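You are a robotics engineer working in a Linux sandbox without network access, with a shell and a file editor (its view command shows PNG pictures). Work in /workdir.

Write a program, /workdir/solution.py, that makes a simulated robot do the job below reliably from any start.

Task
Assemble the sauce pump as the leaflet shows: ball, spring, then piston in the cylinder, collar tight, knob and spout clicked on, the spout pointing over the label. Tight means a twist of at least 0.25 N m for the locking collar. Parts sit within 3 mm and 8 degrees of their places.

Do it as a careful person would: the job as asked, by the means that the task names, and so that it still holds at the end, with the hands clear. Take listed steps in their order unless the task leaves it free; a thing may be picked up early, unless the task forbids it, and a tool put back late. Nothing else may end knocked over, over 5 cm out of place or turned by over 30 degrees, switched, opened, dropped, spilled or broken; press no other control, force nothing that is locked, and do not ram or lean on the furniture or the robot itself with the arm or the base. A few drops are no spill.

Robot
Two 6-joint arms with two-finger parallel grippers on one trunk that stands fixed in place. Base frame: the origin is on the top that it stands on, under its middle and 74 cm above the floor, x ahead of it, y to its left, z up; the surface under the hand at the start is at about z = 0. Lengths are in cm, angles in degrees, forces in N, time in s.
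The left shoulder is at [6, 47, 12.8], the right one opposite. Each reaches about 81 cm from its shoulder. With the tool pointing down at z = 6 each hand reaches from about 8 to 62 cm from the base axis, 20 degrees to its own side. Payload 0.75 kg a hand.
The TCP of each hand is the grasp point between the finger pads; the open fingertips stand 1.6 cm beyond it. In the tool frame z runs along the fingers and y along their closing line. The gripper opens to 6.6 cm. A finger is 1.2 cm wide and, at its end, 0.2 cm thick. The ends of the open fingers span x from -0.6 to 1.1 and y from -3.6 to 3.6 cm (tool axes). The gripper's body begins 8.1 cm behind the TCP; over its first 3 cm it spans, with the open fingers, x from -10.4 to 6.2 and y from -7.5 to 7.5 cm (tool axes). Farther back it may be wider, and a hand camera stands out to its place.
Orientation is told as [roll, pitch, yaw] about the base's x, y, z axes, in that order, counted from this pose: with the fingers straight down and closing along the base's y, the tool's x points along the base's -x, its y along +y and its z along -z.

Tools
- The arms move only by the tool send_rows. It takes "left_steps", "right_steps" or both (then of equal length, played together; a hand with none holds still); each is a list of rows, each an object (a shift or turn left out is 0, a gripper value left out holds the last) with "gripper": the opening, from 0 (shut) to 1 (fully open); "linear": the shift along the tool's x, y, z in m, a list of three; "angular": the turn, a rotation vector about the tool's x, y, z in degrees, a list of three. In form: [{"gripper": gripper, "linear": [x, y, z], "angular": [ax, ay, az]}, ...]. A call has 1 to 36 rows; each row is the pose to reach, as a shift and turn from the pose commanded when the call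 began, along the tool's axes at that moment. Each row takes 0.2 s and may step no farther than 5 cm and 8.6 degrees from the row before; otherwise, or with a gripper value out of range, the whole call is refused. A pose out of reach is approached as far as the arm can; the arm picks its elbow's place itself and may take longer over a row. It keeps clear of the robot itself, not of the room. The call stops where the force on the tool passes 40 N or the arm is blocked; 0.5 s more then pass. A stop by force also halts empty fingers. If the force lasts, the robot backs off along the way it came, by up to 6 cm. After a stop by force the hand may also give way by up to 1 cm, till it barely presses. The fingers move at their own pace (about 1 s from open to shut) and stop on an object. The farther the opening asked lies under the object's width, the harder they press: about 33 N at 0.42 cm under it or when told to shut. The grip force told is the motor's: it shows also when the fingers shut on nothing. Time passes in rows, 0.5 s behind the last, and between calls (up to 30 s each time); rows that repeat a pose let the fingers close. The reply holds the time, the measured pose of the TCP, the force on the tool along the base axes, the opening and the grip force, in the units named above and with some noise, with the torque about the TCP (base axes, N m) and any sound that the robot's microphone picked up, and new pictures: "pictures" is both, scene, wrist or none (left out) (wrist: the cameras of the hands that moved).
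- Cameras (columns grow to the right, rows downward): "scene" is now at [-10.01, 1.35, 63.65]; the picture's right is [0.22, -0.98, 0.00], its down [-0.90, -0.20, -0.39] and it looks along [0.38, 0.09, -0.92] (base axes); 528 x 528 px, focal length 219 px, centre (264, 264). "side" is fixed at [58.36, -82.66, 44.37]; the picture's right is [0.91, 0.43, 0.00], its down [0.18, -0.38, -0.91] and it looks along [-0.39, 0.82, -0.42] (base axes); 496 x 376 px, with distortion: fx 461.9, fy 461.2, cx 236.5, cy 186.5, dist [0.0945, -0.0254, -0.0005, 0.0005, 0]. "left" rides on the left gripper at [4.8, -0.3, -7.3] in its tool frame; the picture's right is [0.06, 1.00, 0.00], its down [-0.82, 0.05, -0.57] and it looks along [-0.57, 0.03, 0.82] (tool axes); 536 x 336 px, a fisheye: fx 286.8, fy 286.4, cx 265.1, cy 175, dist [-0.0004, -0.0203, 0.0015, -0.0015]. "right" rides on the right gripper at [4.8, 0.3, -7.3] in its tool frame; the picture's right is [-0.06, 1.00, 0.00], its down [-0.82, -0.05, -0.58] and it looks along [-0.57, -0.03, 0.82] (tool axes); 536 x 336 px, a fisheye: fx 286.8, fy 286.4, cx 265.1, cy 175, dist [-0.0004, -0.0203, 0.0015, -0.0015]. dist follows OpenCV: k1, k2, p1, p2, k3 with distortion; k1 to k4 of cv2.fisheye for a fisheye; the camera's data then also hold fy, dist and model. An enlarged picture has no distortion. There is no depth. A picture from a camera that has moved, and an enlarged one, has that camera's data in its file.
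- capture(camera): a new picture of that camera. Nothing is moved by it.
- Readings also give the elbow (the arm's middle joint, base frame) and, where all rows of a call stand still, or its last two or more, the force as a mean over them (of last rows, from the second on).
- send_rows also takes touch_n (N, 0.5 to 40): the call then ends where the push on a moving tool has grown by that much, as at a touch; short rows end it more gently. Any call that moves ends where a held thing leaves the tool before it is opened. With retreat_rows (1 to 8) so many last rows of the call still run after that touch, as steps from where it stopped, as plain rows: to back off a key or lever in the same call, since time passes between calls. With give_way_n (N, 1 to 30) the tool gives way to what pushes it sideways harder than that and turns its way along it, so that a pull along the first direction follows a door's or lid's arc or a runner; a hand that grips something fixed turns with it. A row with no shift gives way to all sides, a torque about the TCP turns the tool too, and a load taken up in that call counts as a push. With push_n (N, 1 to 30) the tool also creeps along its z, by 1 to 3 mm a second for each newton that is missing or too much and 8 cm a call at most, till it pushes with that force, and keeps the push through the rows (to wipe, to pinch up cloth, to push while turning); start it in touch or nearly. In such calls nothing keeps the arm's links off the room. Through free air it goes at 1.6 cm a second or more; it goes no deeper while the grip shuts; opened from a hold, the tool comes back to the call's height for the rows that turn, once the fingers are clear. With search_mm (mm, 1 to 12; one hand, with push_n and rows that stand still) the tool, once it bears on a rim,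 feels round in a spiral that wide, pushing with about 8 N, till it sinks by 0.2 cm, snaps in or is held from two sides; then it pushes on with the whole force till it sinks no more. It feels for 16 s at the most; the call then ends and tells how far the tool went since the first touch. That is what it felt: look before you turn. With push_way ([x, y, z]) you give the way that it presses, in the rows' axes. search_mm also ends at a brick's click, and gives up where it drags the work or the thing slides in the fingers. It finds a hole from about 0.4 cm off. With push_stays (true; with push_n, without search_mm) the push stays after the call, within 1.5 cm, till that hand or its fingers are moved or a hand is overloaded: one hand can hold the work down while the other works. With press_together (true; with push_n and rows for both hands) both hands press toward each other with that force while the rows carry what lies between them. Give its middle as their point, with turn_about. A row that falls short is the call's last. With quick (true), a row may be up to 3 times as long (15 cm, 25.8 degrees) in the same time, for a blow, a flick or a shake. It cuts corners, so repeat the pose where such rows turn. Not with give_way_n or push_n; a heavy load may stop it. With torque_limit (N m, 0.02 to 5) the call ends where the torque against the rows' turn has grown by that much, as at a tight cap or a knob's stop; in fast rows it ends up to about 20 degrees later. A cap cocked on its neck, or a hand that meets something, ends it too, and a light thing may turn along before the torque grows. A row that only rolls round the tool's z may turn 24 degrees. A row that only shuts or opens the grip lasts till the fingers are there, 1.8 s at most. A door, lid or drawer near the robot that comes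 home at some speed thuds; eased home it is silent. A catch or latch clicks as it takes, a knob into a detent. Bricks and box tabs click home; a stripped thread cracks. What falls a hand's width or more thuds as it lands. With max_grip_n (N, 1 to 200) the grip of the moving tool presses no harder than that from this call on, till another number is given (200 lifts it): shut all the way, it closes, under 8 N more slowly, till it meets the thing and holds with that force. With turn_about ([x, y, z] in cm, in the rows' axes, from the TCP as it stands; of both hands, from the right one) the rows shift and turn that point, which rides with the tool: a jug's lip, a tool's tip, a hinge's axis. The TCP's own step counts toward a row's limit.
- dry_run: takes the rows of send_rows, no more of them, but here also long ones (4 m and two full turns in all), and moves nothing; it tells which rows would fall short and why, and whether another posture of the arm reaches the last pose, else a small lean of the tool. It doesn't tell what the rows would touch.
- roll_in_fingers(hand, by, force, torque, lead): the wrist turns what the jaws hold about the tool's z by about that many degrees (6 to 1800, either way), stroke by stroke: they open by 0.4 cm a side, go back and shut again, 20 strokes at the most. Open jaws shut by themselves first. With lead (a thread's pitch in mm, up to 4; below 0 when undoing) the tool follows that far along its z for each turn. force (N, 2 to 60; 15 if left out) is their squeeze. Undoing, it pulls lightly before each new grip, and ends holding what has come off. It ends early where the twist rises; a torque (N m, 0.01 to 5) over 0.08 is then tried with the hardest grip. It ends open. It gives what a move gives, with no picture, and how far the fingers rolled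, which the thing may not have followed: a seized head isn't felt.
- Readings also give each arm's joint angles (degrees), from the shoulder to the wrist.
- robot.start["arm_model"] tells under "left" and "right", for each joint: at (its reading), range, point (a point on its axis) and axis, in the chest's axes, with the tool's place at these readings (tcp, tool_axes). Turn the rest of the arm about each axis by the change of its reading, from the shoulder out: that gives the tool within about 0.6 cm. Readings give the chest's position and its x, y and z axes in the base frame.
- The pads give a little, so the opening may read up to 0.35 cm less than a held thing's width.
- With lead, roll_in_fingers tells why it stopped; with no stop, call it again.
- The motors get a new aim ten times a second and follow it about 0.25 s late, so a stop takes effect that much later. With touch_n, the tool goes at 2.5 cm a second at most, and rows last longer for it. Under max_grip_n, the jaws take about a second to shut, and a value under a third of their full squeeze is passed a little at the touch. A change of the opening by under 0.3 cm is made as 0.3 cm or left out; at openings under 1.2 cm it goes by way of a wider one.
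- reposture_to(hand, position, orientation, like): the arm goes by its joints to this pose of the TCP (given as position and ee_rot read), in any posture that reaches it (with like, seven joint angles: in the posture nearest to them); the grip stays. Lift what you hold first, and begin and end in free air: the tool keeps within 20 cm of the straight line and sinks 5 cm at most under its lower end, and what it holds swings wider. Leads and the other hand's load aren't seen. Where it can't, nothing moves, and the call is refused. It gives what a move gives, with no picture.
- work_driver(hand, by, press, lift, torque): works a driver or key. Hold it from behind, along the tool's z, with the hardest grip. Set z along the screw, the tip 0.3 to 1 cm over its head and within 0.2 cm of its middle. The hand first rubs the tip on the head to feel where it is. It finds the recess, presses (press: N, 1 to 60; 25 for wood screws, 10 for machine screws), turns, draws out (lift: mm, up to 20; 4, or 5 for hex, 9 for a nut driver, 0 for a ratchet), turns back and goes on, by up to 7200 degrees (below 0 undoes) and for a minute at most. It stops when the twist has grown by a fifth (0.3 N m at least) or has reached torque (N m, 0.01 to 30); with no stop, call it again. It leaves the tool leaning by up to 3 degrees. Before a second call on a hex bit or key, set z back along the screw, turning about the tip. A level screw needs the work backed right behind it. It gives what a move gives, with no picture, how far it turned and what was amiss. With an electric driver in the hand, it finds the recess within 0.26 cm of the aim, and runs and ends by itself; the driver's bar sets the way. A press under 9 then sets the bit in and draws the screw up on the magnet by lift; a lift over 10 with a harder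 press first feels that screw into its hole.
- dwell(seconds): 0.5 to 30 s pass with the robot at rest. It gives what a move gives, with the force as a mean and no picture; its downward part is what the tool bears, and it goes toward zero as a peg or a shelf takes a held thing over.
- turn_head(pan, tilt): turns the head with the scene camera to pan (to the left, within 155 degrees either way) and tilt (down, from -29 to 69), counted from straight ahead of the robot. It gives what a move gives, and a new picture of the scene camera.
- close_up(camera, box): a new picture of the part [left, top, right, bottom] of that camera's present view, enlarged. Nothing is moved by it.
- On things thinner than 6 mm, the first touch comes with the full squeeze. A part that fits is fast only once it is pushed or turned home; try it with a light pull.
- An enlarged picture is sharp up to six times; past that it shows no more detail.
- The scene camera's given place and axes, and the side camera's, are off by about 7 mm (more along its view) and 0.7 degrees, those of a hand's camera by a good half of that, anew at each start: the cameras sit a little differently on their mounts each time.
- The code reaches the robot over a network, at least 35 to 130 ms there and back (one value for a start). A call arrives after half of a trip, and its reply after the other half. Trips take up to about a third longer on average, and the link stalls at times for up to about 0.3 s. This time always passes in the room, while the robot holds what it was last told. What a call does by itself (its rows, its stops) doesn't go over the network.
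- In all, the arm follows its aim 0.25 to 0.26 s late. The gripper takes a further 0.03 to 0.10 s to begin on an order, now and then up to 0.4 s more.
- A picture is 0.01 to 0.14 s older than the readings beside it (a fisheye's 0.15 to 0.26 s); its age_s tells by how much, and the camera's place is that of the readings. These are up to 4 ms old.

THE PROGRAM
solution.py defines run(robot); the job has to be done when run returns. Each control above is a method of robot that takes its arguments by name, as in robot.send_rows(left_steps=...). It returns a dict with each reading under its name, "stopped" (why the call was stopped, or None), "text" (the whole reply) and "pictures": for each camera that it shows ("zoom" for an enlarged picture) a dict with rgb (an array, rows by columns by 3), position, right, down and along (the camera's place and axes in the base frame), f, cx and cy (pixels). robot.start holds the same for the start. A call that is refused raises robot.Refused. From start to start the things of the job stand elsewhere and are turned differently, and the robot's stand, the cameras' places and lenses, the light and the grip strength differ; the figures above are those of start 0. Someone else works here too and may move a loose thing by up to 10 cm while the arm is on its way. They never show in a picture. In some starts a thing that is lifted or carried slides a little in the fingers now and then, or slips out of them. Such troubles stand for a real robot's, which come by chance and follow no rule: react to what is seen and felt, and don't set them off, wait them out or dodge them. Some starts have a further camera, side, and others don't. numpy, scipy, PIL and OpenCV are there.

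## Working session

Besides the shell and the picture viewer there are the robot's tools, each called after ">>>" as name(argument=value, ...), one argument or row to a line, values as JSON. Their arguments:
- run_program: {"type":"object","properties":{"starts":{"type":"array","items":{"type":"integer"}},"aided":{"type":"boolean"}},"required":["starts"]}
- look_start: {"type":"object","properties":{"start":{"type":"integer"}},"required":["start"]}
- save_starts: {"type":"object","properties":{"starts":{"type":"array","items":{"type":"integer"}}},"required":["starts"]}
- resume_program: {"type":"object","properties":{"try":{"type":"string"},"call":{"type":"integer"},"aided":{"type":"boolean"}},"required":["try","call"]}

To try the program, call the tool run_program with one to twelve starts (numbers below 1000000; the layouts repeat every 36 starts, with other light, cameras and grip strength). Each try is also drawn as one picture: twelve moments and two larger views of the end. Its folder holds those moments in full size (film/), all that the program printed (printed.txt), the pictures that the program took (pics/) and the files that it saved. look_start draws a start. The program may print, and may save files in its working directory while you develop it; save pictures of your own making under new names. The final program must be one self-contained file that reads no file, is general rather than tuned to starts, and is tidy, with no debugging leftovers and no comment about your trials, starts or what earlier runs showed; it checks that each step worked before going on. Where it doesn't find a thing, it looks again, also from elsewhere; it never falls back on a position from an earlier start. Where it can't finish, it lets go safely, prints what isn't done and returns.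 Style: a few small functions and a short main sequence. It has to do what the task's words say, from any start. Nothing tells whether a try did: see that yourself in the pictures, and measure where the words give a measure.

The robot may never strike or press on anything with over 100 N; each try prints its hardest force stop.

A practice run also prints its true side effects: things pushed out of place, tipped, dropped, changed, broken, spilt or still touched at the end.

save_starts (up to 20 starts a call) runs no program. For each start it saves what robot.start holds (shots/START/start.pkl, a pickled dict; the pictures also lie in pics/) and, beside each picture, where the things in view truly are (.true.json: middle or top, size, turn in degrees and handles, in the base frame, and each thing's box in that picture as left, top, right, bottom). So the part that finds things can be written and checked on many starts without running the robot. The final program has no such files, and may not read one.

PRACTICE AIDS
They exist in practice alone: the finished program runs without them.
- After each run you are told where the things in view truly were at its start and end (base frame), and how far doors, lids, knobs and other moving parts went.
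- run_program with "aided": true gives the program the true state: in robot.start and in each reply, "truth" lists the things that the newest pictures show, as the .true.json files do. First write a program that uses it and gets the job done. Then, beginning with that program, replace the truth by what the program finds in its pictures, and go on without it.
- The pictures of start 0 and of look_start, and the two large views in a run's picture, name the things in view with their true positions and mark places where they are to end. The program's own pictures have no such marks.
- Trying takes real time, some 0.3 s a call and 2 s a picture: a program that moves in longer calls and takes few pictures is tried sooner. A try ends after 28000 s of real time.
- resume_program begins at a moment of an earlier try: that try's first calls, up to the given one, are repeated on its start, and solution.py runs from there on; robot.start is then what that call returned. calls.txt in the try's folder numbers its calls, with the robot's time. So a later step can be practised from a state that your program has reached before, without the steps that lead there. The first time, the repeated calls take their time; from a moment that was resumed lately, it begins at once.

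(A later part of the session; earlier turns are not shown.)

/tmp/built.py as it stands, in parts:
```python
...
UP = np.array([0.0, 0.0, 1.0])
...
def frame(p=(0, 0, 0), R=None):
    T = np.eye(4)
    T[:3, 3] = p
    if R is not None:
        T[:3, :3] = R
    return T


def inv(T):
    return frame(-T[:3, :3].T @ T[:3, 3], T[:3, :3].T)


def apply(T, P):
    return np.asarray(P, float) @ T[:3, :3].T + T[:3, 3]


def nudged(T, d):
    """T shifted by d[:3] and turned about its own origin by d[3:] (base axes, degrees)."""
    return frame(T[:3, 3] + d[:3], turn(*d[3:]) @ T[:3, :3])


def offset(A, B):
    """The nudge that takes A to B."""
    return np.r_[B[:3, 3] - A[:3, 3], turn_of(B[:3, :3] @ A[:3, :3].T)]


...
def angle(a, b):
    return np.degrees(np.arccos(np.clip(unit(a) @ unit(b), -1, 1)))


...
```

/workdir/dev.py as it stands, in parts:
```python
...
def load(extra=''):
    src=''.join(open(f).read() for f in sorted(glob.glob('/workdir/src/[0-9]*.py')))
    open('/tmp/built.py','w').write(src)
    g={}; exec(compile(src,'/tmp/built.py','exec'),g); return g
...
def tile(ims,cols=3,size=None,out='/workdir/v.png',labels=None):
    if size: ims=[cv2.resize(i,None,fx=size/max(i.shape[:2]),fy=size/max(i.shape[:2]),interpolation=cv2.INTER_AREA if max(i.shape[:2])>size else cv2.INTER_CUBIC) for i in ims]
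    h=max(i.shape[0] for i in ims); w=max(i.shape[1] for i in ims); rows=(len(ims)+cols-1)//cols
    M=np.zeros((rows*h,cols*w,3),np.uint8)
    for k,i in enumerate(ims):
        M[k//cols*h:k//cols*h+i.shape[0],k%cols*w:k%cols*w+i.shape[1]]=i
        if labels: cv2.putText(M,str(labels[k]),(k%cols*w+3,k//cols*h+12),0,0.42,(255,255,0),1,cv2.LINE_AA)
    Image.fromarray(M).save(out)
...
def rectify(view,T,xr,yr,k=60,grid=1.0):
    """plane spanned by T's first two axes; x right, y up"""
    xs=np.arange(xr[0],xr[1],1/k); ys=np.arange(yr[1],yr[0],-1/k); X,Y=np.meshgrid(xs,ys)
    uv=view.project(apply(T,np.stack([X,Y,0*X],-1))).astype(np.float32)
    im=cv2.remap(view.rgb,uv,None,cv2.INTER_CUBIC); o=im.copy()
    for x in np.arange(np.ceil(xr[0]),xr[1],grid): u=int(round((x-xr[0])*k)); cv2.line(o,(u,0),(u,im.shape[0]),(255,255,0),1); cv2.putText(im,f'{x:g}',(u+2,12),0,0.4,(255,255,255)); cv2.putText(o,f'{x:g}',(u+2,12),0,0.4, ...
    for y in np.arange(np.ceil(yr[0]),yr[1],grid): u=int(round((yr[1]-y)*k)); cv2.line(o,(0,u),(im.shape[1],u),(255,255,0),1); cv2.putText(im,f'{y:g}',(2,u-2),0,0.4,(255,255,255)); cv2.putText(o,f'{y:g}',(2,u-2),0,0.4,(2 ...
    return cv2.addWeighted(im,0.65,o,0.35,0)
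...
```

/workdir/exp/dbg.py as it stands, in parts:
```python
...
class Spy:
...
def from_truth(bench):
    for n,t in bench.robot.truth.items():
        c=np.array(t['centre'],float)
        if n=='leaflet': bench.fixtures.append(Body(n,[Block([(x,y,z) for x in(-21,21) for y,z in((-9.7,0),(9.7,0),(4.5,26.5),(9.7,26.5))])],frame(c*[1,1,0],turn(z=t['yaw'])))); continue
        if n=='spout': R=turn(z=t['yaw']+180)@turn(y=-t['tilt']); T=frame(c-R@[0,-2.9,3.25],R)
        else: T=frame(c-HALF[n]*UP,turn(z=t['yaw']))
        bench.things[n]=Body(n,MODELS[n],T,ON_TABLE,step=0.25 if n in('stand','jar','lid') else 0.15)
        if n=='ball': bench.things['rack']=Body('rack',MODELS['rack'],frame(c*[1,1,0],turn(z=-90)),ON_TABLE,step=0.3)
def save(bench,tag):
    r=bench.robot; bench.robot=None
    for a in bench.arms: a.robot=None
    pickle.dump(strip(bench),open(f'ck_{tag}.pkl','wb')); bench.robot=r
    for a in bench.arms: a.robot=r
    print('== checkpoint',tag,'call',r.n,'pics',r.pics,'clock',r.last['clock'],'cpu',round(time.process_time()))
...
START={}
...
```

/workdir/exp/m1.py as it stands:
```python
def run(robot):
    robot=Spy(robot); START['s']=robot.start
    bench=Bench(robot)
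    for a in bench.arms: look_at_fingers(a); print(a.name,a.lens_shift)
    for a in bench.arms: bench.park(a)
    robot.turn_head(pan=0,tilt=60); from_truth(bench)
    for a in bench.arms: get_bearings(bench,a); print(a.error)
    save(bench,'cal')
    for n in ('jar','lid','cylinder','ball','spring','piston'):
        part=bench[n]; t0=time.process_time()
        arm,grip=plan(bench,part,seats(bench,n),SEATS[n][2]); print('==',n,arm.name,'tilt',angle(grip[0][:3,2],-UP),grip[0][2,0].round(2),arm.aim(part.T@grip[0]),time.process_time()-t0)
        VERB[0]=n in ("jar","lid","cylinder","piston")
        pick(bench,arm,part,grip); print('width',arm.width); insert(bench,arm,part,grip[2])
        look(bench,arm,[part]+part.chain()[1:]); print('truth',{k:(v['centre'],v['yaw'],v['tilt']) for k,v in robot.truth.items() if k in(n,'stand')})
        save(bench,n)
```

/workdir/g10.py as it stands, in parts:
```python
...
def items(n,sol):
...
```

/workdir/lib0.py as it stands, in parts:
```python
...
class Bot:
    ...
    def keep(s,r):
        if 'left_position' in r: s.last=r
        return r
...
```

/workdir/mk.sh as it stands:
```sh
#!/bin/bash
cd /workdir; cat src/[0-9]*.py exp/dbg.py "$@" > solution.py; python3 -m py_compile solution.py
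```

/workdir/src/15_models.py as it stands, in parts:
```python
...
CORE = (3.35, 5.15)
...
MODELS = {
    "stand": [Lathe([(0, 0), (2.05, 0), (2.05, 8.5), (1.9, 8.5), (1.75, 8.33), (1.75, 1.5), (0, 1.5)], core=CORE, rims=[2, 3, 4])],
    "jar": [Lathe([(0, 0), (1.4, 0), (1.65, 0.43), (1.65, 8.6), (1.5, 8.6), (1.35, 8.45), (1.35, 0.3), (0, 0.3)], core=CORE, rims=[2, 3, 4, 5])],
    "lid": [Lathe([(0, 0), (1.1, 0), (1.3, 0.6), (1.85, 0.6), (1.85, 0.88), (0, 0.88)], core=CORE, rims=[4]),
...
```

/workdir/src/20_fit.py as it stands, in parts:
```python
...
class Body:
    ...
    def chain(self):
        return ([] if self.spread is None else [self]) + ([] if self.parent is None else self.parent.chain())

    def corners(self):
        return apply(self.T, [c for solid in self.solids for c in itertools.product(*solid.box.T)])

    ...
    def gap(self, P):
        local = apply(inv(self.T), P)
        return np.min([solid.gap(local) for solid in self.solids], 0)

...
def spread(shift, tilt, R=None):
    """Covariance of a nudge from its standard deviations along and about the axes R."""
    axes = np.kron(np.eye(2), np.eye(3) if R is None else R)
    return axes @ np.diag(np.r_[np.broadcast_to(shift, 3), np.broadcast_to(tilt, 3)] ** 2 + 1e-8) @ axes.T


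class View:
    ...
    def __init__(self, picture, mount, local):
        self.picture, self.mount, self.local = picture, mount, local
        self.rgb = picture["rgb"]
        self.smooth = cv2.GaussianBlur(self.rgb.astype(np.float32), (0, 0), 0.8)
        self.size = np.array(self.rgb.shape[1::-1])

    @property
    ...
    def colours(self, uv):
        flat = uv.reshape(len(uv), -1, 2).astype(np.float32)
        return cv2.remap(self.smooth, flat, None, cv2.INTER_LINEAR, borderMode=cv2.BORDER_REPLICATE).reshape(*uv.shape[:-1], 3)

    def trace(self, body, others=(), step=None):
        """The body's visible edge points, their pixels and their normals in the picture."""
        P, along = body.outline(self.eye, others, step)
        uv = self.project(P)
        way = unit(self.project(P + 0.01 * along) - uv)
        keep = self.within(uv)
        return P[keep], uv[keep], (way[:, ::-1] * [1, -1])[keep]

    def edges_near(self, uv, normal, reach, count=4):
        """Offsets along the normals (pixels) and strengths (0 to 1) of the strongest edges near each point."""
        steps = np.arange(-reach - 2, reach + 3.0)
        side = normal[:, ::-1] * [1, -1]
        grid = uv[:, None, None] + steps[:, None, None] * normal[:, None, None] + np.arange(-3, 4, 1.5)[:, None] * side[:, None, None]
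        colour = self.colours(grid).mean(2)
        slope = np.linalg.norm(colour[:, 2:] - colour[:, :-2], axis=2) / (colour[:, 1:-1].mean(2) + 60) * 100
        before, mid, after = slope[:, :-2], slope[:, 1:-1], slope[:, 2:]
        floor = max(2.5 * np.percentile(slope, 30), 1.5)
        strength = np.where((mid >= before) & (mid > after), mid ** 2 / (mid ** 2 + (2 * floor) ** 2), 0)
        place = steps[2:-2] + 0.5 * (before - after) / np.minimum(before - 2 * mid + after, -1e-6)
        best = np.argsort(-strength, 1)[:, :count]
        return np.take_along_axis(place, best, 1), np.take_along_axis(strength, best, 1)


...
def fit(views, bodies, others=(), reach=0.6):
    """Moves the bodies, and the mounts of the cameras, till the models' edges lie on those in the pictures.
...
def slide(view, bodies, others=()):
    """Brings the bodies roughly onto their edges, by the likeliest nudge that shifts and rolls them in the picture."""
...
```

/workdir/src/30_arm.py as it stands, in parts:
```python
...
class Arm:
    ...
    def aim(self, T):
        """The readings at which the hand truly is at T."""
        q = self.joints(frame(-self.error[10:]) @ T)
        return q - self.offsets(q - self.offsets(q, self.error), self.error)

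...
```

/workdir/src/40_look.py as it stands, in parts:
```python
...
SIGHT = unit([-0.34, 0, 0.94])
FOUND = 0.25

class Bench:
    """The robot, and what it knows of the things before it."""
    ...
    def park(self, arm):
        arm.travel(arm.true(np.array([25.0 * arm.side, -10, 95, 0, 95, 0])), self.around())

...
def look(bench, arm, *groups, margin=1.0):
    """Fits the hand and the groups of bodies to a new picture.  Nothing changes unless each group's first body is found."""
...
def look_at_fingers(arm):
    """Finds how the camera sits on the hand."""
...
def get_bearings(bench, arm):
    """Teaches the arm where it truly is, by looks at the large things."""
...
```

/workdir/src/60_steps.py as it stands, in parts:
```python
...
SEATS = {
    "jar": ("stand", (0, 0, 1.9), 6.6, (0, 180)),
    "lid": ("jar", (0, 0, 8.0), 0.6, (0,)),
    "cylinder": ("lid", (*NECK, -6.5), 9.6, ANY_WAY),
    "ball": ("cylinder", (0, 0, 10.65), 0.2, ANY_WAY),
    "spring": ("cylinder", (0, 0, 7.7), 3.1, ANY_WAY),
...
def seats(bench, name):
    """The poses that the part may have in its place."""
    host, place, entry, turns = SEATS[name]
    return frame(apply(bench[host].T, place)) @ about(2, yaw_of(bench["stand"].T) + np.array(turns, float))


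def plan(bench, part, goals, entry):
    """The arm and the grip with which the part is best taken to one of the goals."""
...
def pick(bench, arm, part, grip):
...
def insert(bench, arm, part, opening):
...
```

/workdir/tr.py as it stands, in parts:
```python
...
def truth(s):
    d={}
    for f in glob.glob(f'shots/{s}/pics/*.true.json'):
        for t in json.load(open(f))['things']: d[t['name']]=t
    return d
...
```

View /workdir/v.png

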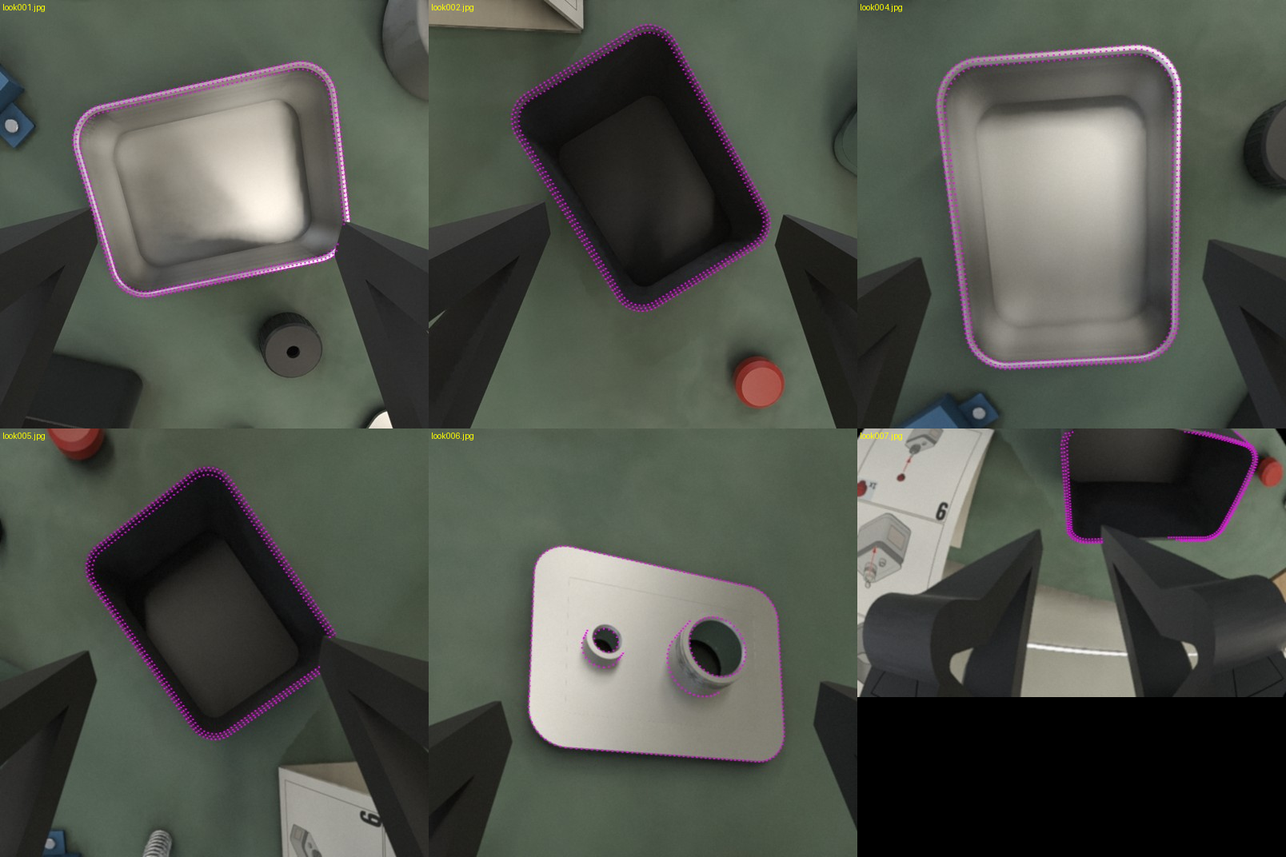

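```bash
cd /workdir; cat > relook.py <<'EOF'
from dev import *
import dev
def loadlook(path,G=None):
    G=G or vars(dev)
    d=pickle.load(open(path,'rb')); pre=d['pre']; pic=dict(d['pic']); pic['rgb']=cv2.imdecode(pic['rgb'],1)
    B=G['Body']; hands={n:B('hand',G['fingers'](w),T.copy(),step=0.15) for n,(T,w) in pre['hands'].items()}
    things={n:B(n,G['MODELS'][n],T.copy(),sp,step=st) for n,(T,sp,par,st) in pre['things'].items()}
    lu={**things,**hands,None:None}
    for n,(T,sp,par,st) in pre['things'].items(): things[n].parent=lu[par]
    hand=hands[d['arm']]; hand.spread=d['doubt']
    view=G['View'](pic,hand,d['local']); groups=[[things[n] for n in g] for g in d['groups']]
    bodies=[b for g in groups for b in g]; P=np.vstack([b.corners() for b in bodies])
    others=[hand]+[t for t in things.values() if t.gap(P).min()<10]
    return view,groups,bodies,others,d
def redo(path,G=None,jit=None):
    G=G or vars(dev)
    view,groups,bodies,others,d=loadlook(path,G)
    if jit is not None: view.mount.T=nudged(view.mount.T,np.linalg.cholesky(view.mount.spread)@jit)
    for g in groups: G['slide'](view,g,others)
    G['fit']([view],bodies,others)
    return view,bodies,others,d
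EOF
python3 - <<'EOF'
import re
p='/workdir/src/15_models.py'; s=open(p).read()
s=s.replace('core=CORE, rims=[2, 3, 4])],\n    "jar"','core=CORE, rims=[2])],\n    "jar"').replace('core=CORE, rims=[2, 3, 4, 5])]','core=CORE, rims=[2, 3])]')
open(p,'w').write(s)
p='/workdir/src/20_fit.py'; s=open(p).read()
s=s.replace('''        place = steps[2:-2] + 0.5''','''        green = colour @ [-0.5, 1, -0.5]
        strength *= 0.7 + 0.3 * np.minimum(np.abs(green[:, 4:] - green[:, :-4]) / (0.6 * np.ptp(green, axis=1, keepdims=True) + 2), 1)
        place = steps[2:-2] + 0.5''')
open(p,'w').write(s)
EOF
cat > t1.py <<'EOF'
from relook import *
ims=[]; rng=np.random.default_rng(0)
for k in (1,2,4,5,7):
    p=f'runs/015_start7/look{k:03d}.pkl'; res=[]
    for j in range(6):
        v,b,o,d=redo(p,jit=None if j==0 else 0.5*rng.standard_normal(6)); res.append(np.r_[apply(inv(v.T),apply(b[0].T,(0,0,8.5))),b[0].match])
    print(k,b[0].name,np.mean(res,0),np.std(res,0))
    T=b[0].T@frame((0,0,8.5 if b[0].name=='stand' else 8.6)); r=5.4 if b[0].name=='stand' else 5.0
    for x,y in ((r,0),(-r,0),(0,r+1.8),(0,-r-1.8)):
        ims.append(rectify(v,T@frame((x,y,0)),(-0.9,0.9),(-0.9,0.9),k=90,grid=0.9))
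tile(ims,4*2)
EOF
python3 t1.py
```

```text
1 stand [-0.29 -5.35 19.76  0.62] [0.   0.   0.   0.01]
2 jar [-1.29 -5.57 18.74  0.57] [0. 0. 0. 0.]
4 stand [ 0.24 -4.8  19.8   0.65] [0.   0.   0.   0.01]
5 jar [ 0.59 -5.86 20.21  0.23] [0.01 0.02 0.01 0.01]
7 jar [ 6.51 -5.3  14.36  0.25] [0.01 0.09 0.1  0.01]
```

View /workdir/v.png

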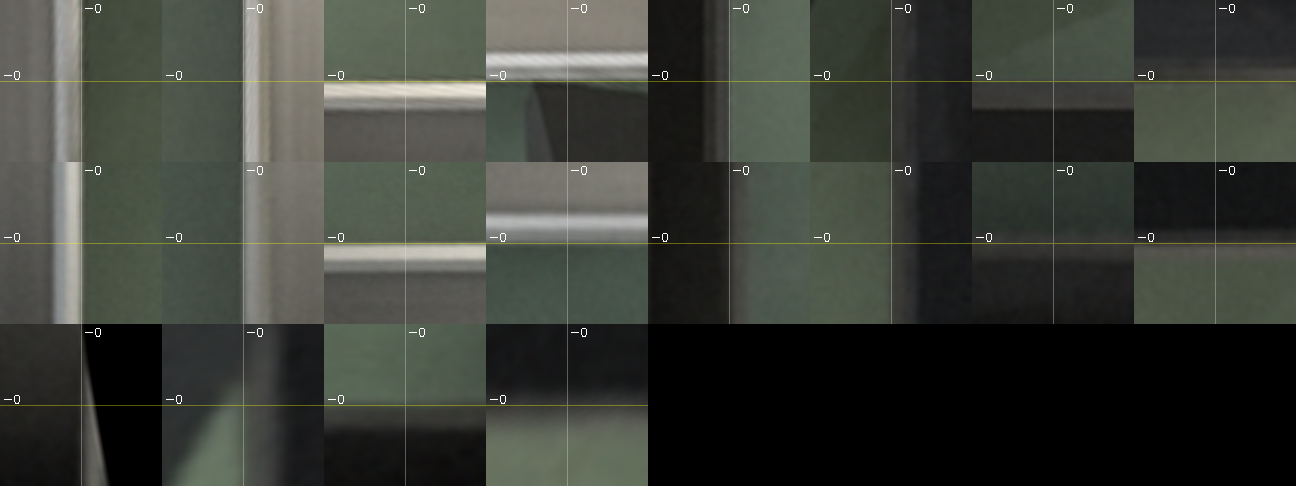

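```bash
cd /workdir; ./mk.sh exp/m1.py
```

```text
(no output)
```

>>> run_program(
  starts=[7],
  aided=true,
)

```text
start 7: the program crashed; ended at 98 s after 42 calls; force stops 0; side effects: none; picture: runs/016_start7/film.png
truly, at the start (base frame, cm): sauce pump stand middle [20.3, -3.0, 4.3], turned 60.0 degrees; sauce jar middle [43.8, 1.8, 4.3], turned -148.0 degrees; pump lid middle [26.3, 29.4, 1.6], turned -68.0 degrees; pump cylinder middle [14.6, -20.0, 5.4], turned 53.0 degrees; valve ball middle [28.5, -28.0, 2.8], turned -90.0 degrees; pump spring middle [38.3, -16.6, 2.4], turned -155.0 degrees; pump piston middle [41.8, -21.2, 3.9], turned 18.0 degrees; locking collar middle [24.3, 11.0, 1.4], turned -166.0 degrees; plunger knob middle [34.3, 17.0, 1.4], turned -161.0 degrees; pump spout middle [20.5, -31.6, 0.9], turned -20.0 degrees; leaflet middle [58.8, -31.1, 13.3], turned -89.0 degrees
truly, at the end (base frame, cm): sauce pump stand middle [20.3, -3.0, 4.3], turned 60.0 degrees; sauce jar middle [43.5, 9.4, 4.3], turned -148.0 degrees; pump lid middle [26.3, 29.4, 1.6], turned -68.0 degrees; pump cylinder middle [14.6, -20.0, 5.4], turned 53.0 degrees; valve ball middle [28.5, -28.0, 2.8], turned -90.0 degrees; pump spring middle [38.3, -16.6, 2.4], turned -155.0 degrees; pump piston middle [41.8, -21.2, 3.9], turned 18.0 degrees; locking collar middle [24.3, 11.0, 1.4], turned -166.0 degrees; plunger knob middle [34.3, 17.0, 1.4], turned -161.0 degrees; pump spout middle [20.5, -31.6, 0.9], turned -20.0 degrees; leaflet middle [58.8, -31.1, 13.3], turned -89.0 degrees; tined rotor middle [31.0, 85.5, 6.1], turned -90.0 degrees
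left [-0.17  0.12  0.32]
right [-0.08 -0.12  0.15]
 look0 #11 l ok hand[-0.09 -0.04 -0.16 -0.91 -0.72  1.53] 0.2s lid:0.80/258[ 0.02 -0.02  0.  ] t0/0
 look1 #15 l ok hand[-0.08  0.03  0.16  0.14  0.13 -0.05] 0.2s stand:0.60/179[ 0.02 -0.01 -0.  ] t0/0
 look2 #17 l ok hand[-0.07 -0.36  0.02  0.24  0.21 -0.59] 0.2s jar:0.58/177[0.1  0.19 0.  ] t0/0
[-0.32 -0.47  0.25 -0.71 -0.6  -1.16 -0.12  0.11 -0.06  0.27  0.03  0.14 -0.32]
 look3 #26 r ok hand[-0.19 -0.09 -0.31  2.01 -0.27 -2.49] 0.2s rack:0.53/283
 look4 #31 r ok hand[-0.41  0.38 -0.24 -0.08 -0.77 -0.37] 0.2s stand:0.63/187[ 0.06 -0.17 -0.  ] t0/0
 look5 #34 r FAIL hand[-0.02 -0.05 -0.03 -0.   -0.   -0.  ] 0.1s jar:0.25/169[0.1  0.19 0.  ] t0/0
 look6 #37 r ok hand[ 0.2   0.11 -0.3  -0.51  0.17 -0.19] 0.2s lid:0.67/276[-0.04 -0.16  0.  ] t0/0
[-0.71 -0.23  0.18  1.13 -1.49  2.09  0.28  0.07  0.01  0.09 -0.6  -0.12  0.03]
== checkpoint cal call 37 pics 8 clock 87.8 cpu 2
== jar right tilt 20.000000000314866 -0.34 [48.37 51.87 45.67 -6.9  64.3  14.7 ] 0.03471826999999994
    #38 rows14 miss[ 0.06  0.2  -1.15 -0.63  0.56 -0.03] z16.77 F[13.3, 22.5, 2.5] w6.6
    #39 rows14 miss[ 0.09 -0.04  0.09  0.68  0.23 -0.01] z22.26 F[14.2, 18.6, 5.9] w6.6
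    #40 rows7 miss[-0.04 -0.13  1.31  0.69 -0.89  0.08] z15.67 F[-1.2, -1.9, 2.6] w6.6
 look7 #42 r FAIL hand[ 0.03  0.02  0.01 -0.   -0.    0.  ] 0.2s jar:0.11/173[ 0.4  -7.41  0.  ] t0/0
Traceback (most recent call last):
  File "solution.py", line 1071, in run
    pick(bench,arm,part,grip); print('width',arm.width); insert(bench,arm,part,grip[2])
    ~~~~^^^^^^^^^^^^^^^^^^^^^
  File "solution.py", line 917, in pick
    raise Trouble(f"the {part.name} is not where it was")
<run_path>.Trouble: the jar is not where it was
```

```bash
cd /workdir; cat > t1.py <<'EOF'
from relook import *
for k in range(7):
    p=f'runs/016_start7/look{k:03d}.pkl'
    v,g,b,o,d=loadlook(p); print(k,b[0].name,'doubt',np.sqrt(np.diag(d['doubt'])), 'hand',v.mount.p)
    for extra in (0,0.1,0.2,0.4):
        v,g,b,o,d=loadlook(p); h0=v.mount.T.copy(); v.mount.spread=v.mount.spread+spread(extra,extra*2)
        slide(v,b,o); fit([v],b,o); print('   ',extra,offset(h0,v.mount.T),round(b[0].match,2))
EOF
python3 t1.py
```

```text
0 lid doubt [1.35 1.35 1.07 2.75 2.94 2.69] hand [27.89 29.62 17.85]
    0 [-0.09 -0.04 -0.16 -0.9  -0.73  1.53] 0.8
    0.1 [-0.09 -0.04 -0.16 -0.9  -0.73  1.54] 0.8
    0.2 [-0.09 -0.03 -0.16 -0.91 -0.73  1.55] 0.8
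    0.4 [-0.09 -0.03 -0.16 -0.92 -0.73  1.59] 0.8
1 stand doubt [0.64 0.38 0.48 0.7  0.79 1.3 ] hand [21.59 -1.74 20.88]
    0 [-0.09  0.08  0.15  0.05  0.12  0.01] 0.6
    0.1 [-0.09  0.08  0.15  0.07  0.12 -0.  ] 0.61
    0.2 [-0.09  0.06  0.16  0.13  0.12 -0.02] 0.61
    0.4 [-0.09  0.02  0.16  0.28  0.11 -0.06] 0.61
2 jar doubt [0.25 0.3  0.13 0.48 0.55 0.91] hand [43.18  6.57 19.33]
    0 [-0.14 -0.33  0.    0.16  0.17 -0.52] 0.57
    0.1 [-0.14 -0.35  0.    0.17  0.19 -0.53] 0.58
    0.2 [-0.14 -0.38  0.01  0.21  0.22 -0.55] 0.58
    0.4 [-0.14 -0.45  0.02  0.29  0.28 -0.61] 0.58
3 rack doubt [1.35 1.34 1.05 2.77 2.91 2.69] hand [ 28.66 -34.26  18.7 ]
    0 [-0.17 -0.09 -0.31  2.01 -0.2  -2.48] 0.53
    0.1 [-0.17 -0.09 -0.31  2.01 -0.2  -2.49] 0.53
    0.2 [-0.17 -0.09 -0.31  2.02 -0.2  -2.49] 0.53
    0.4 [-0.18 -0.12 -0.31  2.07 -0.21 -2.53] 0.53
4 stand doubt [0.72 0.39 0.43 0.95 1.31 1.37] hand [21.98 -4.29 20.73]
    0 [-0.4   0.38 -0.24 -0.1  -0.76 -0.38] 0.63
    0.1 [-0.4   0.39 -0.24 -0.12 -0.76 -0.37] 0.64
    0.2 [-0.41  0.42 -0.24 -0.16 -0.77 -0.35] 0.64
    0.4 [-0.42  0.49 -0.24 -0.27 -0.78 -0.29] 0.65
5 jar doubt [0.31 0.34 0.2  0.52 0.66 0.99] hand [43.76 -2.92 20.12]
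    0 [-0.2   0.23  0.4   0.39 -0.75  0.1 ] 0.25
    0.1 [-0.18  0.23  0.42  0.34 -0.67  0.09] 0.23
    0.2 [-0.17  0.26  0.44  0.21 -0.6   0.13] 0.24
    0.4 [-0.19  0.33  0.47  0.04 -0.58  0.12] 0.23
6 lid doubt [0.47 0.27 0.35 0.71 0.85 0.92] hand [24.12 19.08 14.41]
    0 [ 0.24  0.1  -0.29 -0.53  0.17 -0.11] 0.67
    0.1 [ 0.23  0.11 -0.29 -0.54  0.17 -0.13] 0.67
    0.2 [ 0.23  0.14 -0.29 -0.55  0.17 -0.19] 0.67
    0.4 [ 0.22  0.2  -0.28 -0.58  0.17 -0.33] 0.67
```

```bash
cd /workdir; cat > t1.py <<'EOF'
from relook import *
p='runs/016_start7/look005.pkl'
v,b,o,d=redo(p); print(v.picture['f'],v.rgb.shape)
P,uv,n=v.trace(b[0],o); pl,st=v.edges_near(uv,n,8)
for i in range(0,len(uv),8): print(uv[i].round(0),pl[i].round(1),st[i].round(2))
im=cv2.resize(np.clip(v.rgb*2.0,0,255).astype(np.uint8),None,fx=2,fy=2,interpolation=cv2.INTER_CUBIC)
for u in (uv+0.5)*2-0.5: cv2.circle(im,tuple(np.rint(u*16).astype(int).tolist()),12,(255,0,255),-1,cv2.LINE_AA,4)
tile([im[60:820,120:900]],1)
EOF
python3 t1.py
```

```text
426.5 (536, 536, 3)
[244. 375.] [     -3.7       7.9 7542394.   380782.3] [0.87 0.13 0.   0.  ]
[281. 385.] [ 4.8 -1.  -8.4 -2.8] [0.64 0.37 0.01 0.  ]
[316. 362.] [      5.1      -0.8      -4.4 -591754. ] [0.58 0.14 0.03 0.  ]
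[350. 338.] [ 4.7 -1.3 -6.4 -6.4] [0.55 0.38 0.05 0.  ]
[385. 314.] [ 4.6 -1.7 -7.2 -6.7] [0.6  0.07 0.02 0.  ]
[411. 246.] [     0.5      7.      -5.1 197336.8] [0.84 0.64 0.02 0.  ]
[387. 211.] [ 0.3  6.7 -7.  -7.2] [0.72 0.62 0.03 0.  ]
[362. 175.] [     0.3      6.7     -5.7 702899.7] [0.71 0.61 0.06 0.  ]
[338. 139.] [    -0.       6.6     -5.3 416623.3] [0.74 0.63 0.07 0.  ]
[313. 103.] [    -0.3      6.2     -5.9 361235.1] [0.73 0.64 0.02 0.  ]
[288.  66.] [      6.       -8.3 -280498.      -24.4] [0.65 0.02 0.   0.  ]
[249.  52.] [    -0.7      2.8 829949.1 333619.5] [0.69 0.65 0.   0.  ]
[212.  77.] [    -0.4      2.6     -4.9 223563.8] [0.7  0.63 0.11 0.  ]
[178. 104.] [-0.   2.8 -4.3  8.5] [0.71 0.65 0.26 0.02]
[143. 130.] [     0.4      2.6 235908.7 649150. ] [0.74 0.64 0.   0.  ]
[112. 159.] [     -0.6       2.2 1060182.6      -4.3] [0.75 0.64 0.   0.  ]
[117. 200.] [      0.4      -8.7  691063.5 -115169.1] [0.75 0.   0.   0.  ]
[142. 235.] [      0.3      -7.9  383945.2 -277387.8] [0.74 0.02 0.   0.  ]
[167. 269.] [      0.1       8.5 1949462.8  -19276.5] [0.71 0.11 0.   0.  ]
[192. 304.] [     -0.        7.4 -320510.3  880273.8] [0.69 0.01 0.   0.  ]
[216. 337.] [      0.4  962663.2 3124965.8 1964937.9] [0.66 0.   0.   0.  ]
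[241. 371.] [     -3.7      -0.3       8.4 6784514.5] [0.82 0.63 0.08 0.  ]
```

View /workdir/v.png

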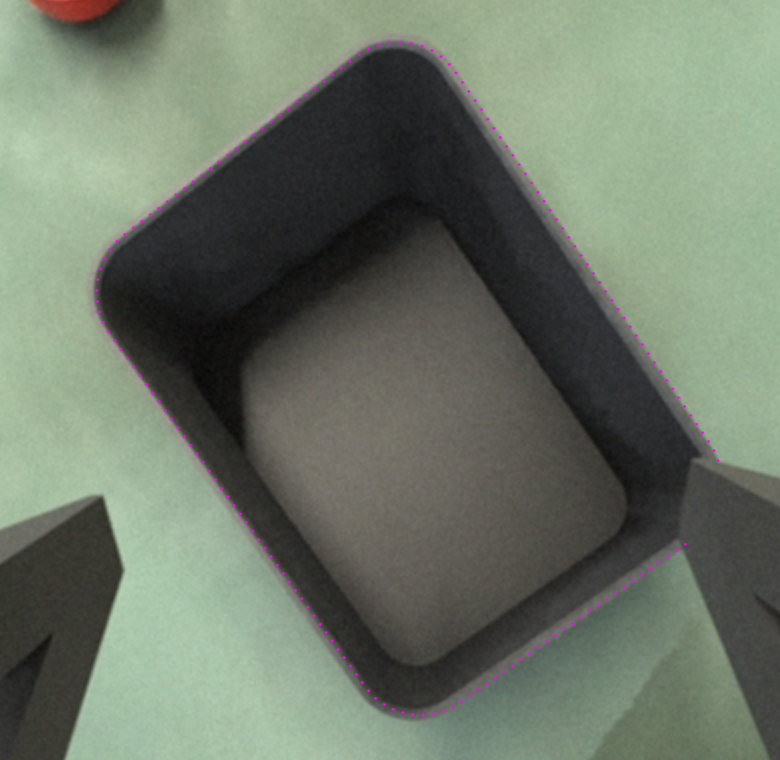

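```bash
cd /workdir; python3 - <<'EOF'
import glob,numpy as np,cv2
for f in ['runs/016_start7/look005.pkl','runs/016_start7/look001.pkl']:
    import pickle; d=pickle.load(open(f,'rb')); im=cv2.imdecode(d['pic']['rgb'],1).astype(np.float32)
    s=cv2.GaussianBlur(im,(0,0),0.8); g=cv2.blur(s[:,2:]-s[:,:-2],(1,7))
    M=np.array([[1,1,1]/np.sqrt(3),[-1,2,-1]/np.sqrt(6),[1,0,-1]/np.sqrt(2)])
    print(np.median(np.abs(g@M.T),axis=(0,1)))
for s in range(0,36,4):
  for c in ('left','scene'):
    im=cv2.imread(f'shots/{s}/pics/000_{c}.png').astype(np.float32)
    s_=cv2.GaussianBlur(im,(0,0),0.8); g=cv2.blur(s_[:,2:]-s_[:,:-2],(1,7))
    print(s,c,np.percentile(np.abs(g@M.T),30,axis=(0,1)).round(2),im.mean((0,1)).round())
EOF
```

```text
[0.90336604 0.18446404 0.1841559 ]
[1.00508787 0.15893665 0.16907415]
0 left [0.48 0.09 0.1 ] [79. 89. 83.]
0 scene [0.75 0.11 0.13] [103. 113. 107.]
4 left [0.48 0.1  0.11] [106. 123. 123.]
4 scene [0.82 0.11 0.13] [148. 164. 170.]
8 left [0.9  0.2  0.21] [80. 94. 92.]
8 scene [0.76 0.15 0.16] [100. 109. 109.]
12 left [0.88 0.21 0.21] [65. 74. 69.]
12 scene [1.04 0.2  0.21] [ 97. 105. 105.]
16 left [0.55 0.1  0.1 ] [62. 69. 65.]
16 scene [0.86 0.16 0.17] [102. 109. 110.]
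20 left [0.57 0.12 0.12] [69. 80. 75.]
20 scene [0.95 0.18 0.19] [ 93. 101. 100.]
24 left [0.79 0.16 0.17] [72. 87. 88.]
24 scene [0.72 0.1  0.11] [102. 117. 119.]
28 left [0.96 0.19 0.21] [ 83. 103. 104.]
28 scene [0.76 0.14 0.16] [75. 93. 99.]
32 left [0.51 0.09 0.1 ] [68. 81. 81.]
32 scene [0.59 0.1  0.11] [100. 111. 112.]
```

```bash
cd /workdir; python3 - <<'EOF'
p='/workdir/src/20_fit.py'; s=open(p).read()
a=s.index('        steps = np.arange(-reach - 2'); b=s.index('        best = np.argsort(-strength')
s=s[:a]+'''        steps = np.arange(-max(reach, 12) - 2, max(reach, 12) + 3.0)
        side = normal[:, ::-1] * [1, -1]
        grid = uv[:, None, None] + steps[:, None, None] * normal[:, None, None] + np.arange(-3, 4, 1.5)[:, None] * side[:, None, None]
        colour = self.colours(grid).mean(2)
        slope = np.linalg.norm(colour[:, 2:] - colour[:, :-2], axis=2) / (colour[:, 1:-1].mean(2) + 60) * 100
        before, mid, after = slope[:, :-2], slope[:, 1:-1], slope[:, 2:]
        floor = max(4 * np.percentile(slope, 30), 3.5)
        strength = np.where((mid >= before) & (mid > after) & (np.abs(steps[2:-2]) <= reach), mid ** 2 / (mid ** 2 + floor ** 2), 0)
        green = colour @ [-0.5, 1, -0.5]
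        strength *= 0.75 + 0.25 * np.minimum(np.abs(green[:, 4:] - green[:, :-4]) / (0.4 * np.ptp(green, axis=1, keepdims=True) + 4), 1)
        place = steps[2:-2] + np.clip(0.5 * (before - after) / np.minimum(before - 2 * mid + after, -1e-6), -1, 1)
'''+s[b:]
s=s.replace('''        self.smooth = cv2.GaussianBlur(self.rgb.astype(np.float32), (0, 0), 0.8)
''','''        smooth = cv2.GaussianBlur(self.rgb.astype(np.float32), (0, 0), 0.8)
        self.smooth = 2.5 * smooth - 1.5 * smooth.mean(2, keepdims=True)
''')
open(p,'w').write(s)
EOF
cat > t1.py <<'EOF'
from relook import *
for r in ('015','016'):
  for k in range(8):
    p=f'runs/{r}_start7/look{k:03d}.pkl'
    v,g,b,o,d=loadlook(p); h0=v.mount.T.copy(); slide(v,b,o); fit([v],b,o); print(k,b[0].name,offset(h0,v.mount.T),round(b[0].match,2))
EOF
python3 t1.py
```

```text
0 lid [-0.11 -0.03 -0.13 -0.87 -0.86  1.53] 0.86
1 stand [-0.05  0.06  0.08  0.11  0.22  0.1 ] 0.94
2 jar [-0.15 -0.35  0.07 -0.09  0.08 -0.54] 0.89
3 rack [-0.16 -0.11 -0.4   2.06 -0.1  -2.48] 0.78
4 stand [-0.4   0.39 -0.21  0.04 -0.89 -0.3 ] 0.95
5 jar [-0.23  0.21  0.4   0.21 -0.98  0.43] 0.66
6 lid [ 0.16  0.06 -0.29 -0.55  0.14 -0.06] 0.79
7 jar [-0.07  0.22  0.28  0.85  0.26 -0.03] 0.69
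0 lid [-0.09 -0.03 -0.16 -0.92 -0.75  1.53] 0.86
1 stand [-0.09  0.08  0.15  0.07  0.12  0.01] 0.93
2 jar [-0.14 -0.33  0.    0.16  0.18 -0.51] 0.89
3 rack [-0.15 -0.13 -0.38  2.19 -0.12 -2.48] 0.77
4 stand [-0.41  0.38 -0.24 -0.09 -0.77 -0.38] 0.95
5 jar [-0.23  0.26  0.38  0.26 -0.97  0.29] 0.67
6 lid [ 0.24  0.1  -0.29 -0.53  0.18 -0.11] 0.82
7 jar [ 0.07 -0.6  -0.25 -0.92  0.1  -0.44] 0.1
```

```bash
cd /workdir; sed -i 's/^FOUND = 0.25/FOUND = 0.35/' src/40_look.py; cat > exp/m1.py <<'EOF'
def refind(bench,n):
    for a in bench.arms: bench.park(a)
    bench.robot.turn_head(pan=0,tilt=60); keep=dict(bench.things); fx=list(bench.fixtures); from_truth(bench); keep[n]=bench[n]; bench.things=keep; bench.fixtures=fx
def do(bench,n):
    robot=bench.robot
    for attempt in range(3):
        part=bench[n]; t0=time.process_time()
        arm,grip=plan(bench,part,seats(bench,n),SEATS[n][2]); print('==',n,arm.name,'tilt',angle(grip[0][:3,2],-UP),grip[0][2,0].round(2),arm.aim(part.T@grip[0]),time.process_time()-t0)
        try: pick(bench,arm,part,grip); break
        except Trouble as e: print(e); refind(bench,n)
    print('width',arm.width); VERB[0]=True; insert(bench,arm,part,grip[2]); VERB[0]=False
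    look(bench,arm,[part]+part.chain()[::1][1:]); print('truth',{k:(v['centre'],v['yaw'],v['tilt']) for k,v in robot.truth.items() if k in(n,'stand')})
    save(bench,n)
def run(robot):
    robot=Spy(robot); START['s']=robot.start
    bench=Bench(robot)
    for a in bench.arms: look_at_fingers(a); print(a.name,a.lens_shift)
    for a in bench.arms: bench.park(a)
    robot.turn_head(pan=0,tilt=60); from_truth(bench)
    for a in bench.arms: get_bearings(bench,a); print(a.error)
    save(bench,'cal')
    for n in ('jar','lid','cylinder','ball','spring','piston'): do(bench,n)
EOF
./mk.sh exp/m1.py
```

```text
(no output)
```

>>> run_program(
  starts=[7],
  aided=true,
)

```text
start 7: the program crashed; ended at 362 s after 243 calls; force stops 0; side effects: pump spring is still touched; picture: runs/017_start7/film.png
truly, at the start (base frame, cm): sauce pump stand middle [20.3, -3.0, 4.3], turned 60.0 degrees; sauce jar middle [43.8, 1.8, 4.3], turned -148.0 degrees; pump lid middle [26.3, 29.4, 1.6], turned -68.0 degrees; pump cylinder middle [14.6, -20.0, 5.4], turned 53.0 degrees; valve ball middle [28.5, -28.0, 2.8], turned -90.0 degrees; pump spring middle [38.3, -16.6, 2.4], turned -155.0 degrees; pump piston middle [41.8, -21.2, 3.9], turned 18.0 degrees; locking collar middle [24.3, 11.0, 1.4], turned -166.0 degrees; plunger knob middle [34.3, 17.0, 1.4], turned -161.0 degrees; pump spout middle [20.5, -31.6, 0.9], turned -20.0 degrees; leaflet middle [58.8, -31.1, 13.3], turned -89.0 degrees
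truly, at the end (base frame, cm): sauce pump stand middle [20.3, -3.0, 4.3], turned 60.0 degrees; sauce jar middle [20.5, -2.9, 5.7], turned -121.0 degrees; pump lid middle [20.7, -2.6, 11.2], turned 60.0 degrees; pump cylinder middle [19.3, -1.6, 8.6], turned 37.0 degrees; valve ball middle [19.5, -1.3, 4.4], turned -50.0 degrees; pump spring middle [18.3, -2.1, 19.7], turned 17.0 degrees; pump piston middle [41.8, -21.2, 3.9], turned 18.0 degrees; locking collar middle [24.3, 11.0, 1.4], turned -166.0 degrees; plunger knob middle [34.3, 17.0, 1.4], turned -161.0 degrees; pump spout middle [20.5, -31.6, 0.9], turned -20.0 degrees; tined rotor middle [31.0, 85.5, 6.1], turned -90.0 degrees
] z15.80 F[3.9, 8.4, 7.4] w1.46
entered -0.020986831128375627
seated -0.32098683112837634
    #210 rows4 miss[-0.12  0.05 -0.75 -0.97  0.08  0.1 ] z20.18 F[-1.3, -0.3, -7.7] w3.16
 look25 #211 r FAIL hand[-0.1   0.04  0.02 -0.    0.    0.  ] 0.4s ball:0.14/68[-1.42 -1.23 10.31] t1/66 cylinder:0.67/166[-0.98 -0.91  0.16] t2/4 lid:0.94/19[-0.75 -0.82  0.42] t3/4 jar:0.00/0[-0.28 -0.23  0.15] t2/0 stand:0.00/0[-0.23  0.02  0.01] t0/0
truth {'stand': ([20.3, -3.0, 4.3], 60.0, 0), 'ball': ([19.5, -1.3, 4.4], -50.0, 66)}
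== checkpoint ball call 211 pics 27 clock 302.4 cpu 12
== spring right tilt 10.000000000649868 -0.17 [ 47.88  35.    81.27 -12.98  62.86  85.71] 0.2775139599999985
 look26 #216 r FAIL hand[ 0.01 -0.06 -0.02  0.   -0.   -0.  ] 0.3s spring:0.27/487[ 0.  0. -0.] t0/0
the spring is not where it was
== spring right tilt 10.000000000649868 -0.17 [ 47.88  35.    81.27 -12.98  62.86  85.71] 0.29909256000000006
 look27 #228 r ok hand[ 0.31  0.24 -0.53  0.73 -0.94  0.02] 0.3s spring:0.40/482[-0.25 -0.2   0.02] t0/0
 look28 #231 r ok hand[-0.03 -0.04  0.03  0.05 -0.04  0.03] 0.3s spring:0.46/491[-0.25 -0.2   0.01] t0/0
width 1.97
    #240 rows14 miss[ 0.14 -0.15 -0.04 -0.03 -0.36 -0.22] z15.79 F[0.5, 0.7, -6.4] w1.97
    #241 rows14 miss[-0.13 -0.07 -0.15 -0.32 -0.62 -0.11] z23.34 F[0.4, 0.3, -8.2] w1.97
    #242 rows12 miss[-0.15  0.02  0.81  0.74 -0.74  0.57] z22.14 F[-5.0, -15.7, -7.8] w1.97
 look29 #243 r FAIL hand[-0.14  0.03 -0.04 -0.    0.   -0.  ] 0.9s cylinder:0.71/161[-0.98 -0.91  0.16] t2/4 lid:0.85/97[-0.75 -0.82  0.42] t3/4 jar:0.00/0[-0.28 -0.23  0.15] t2/0 stand:0.00/0[-0.23  0.02  0.01] t0/0 spring:0.34/512[-0.29 -0.41  0.13] t1/1
Traceback (most recent call last):
  File "solution.py", line 1081, in run
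    for n in ('jar','lid','cylinder','ball','spring','piston'): do(bench,n)
                                                                ~~^^^^^^^^^
  File "solution.py", line 1070, in do
    print('width',arm.width); VERB[0]=True; insert(bench,arm,part,grip[2]); VERB[0]=False
                                            ~~~~~~^^^^^^^^^^^^^^^^^^^^^^^^
  File "solution.py", line 973, in insert
    raise Trouble(f"the {part.name} or the {host} is not to be seen")
<run_path>.Trouble: the spring or the cylinder is not to be seen
```

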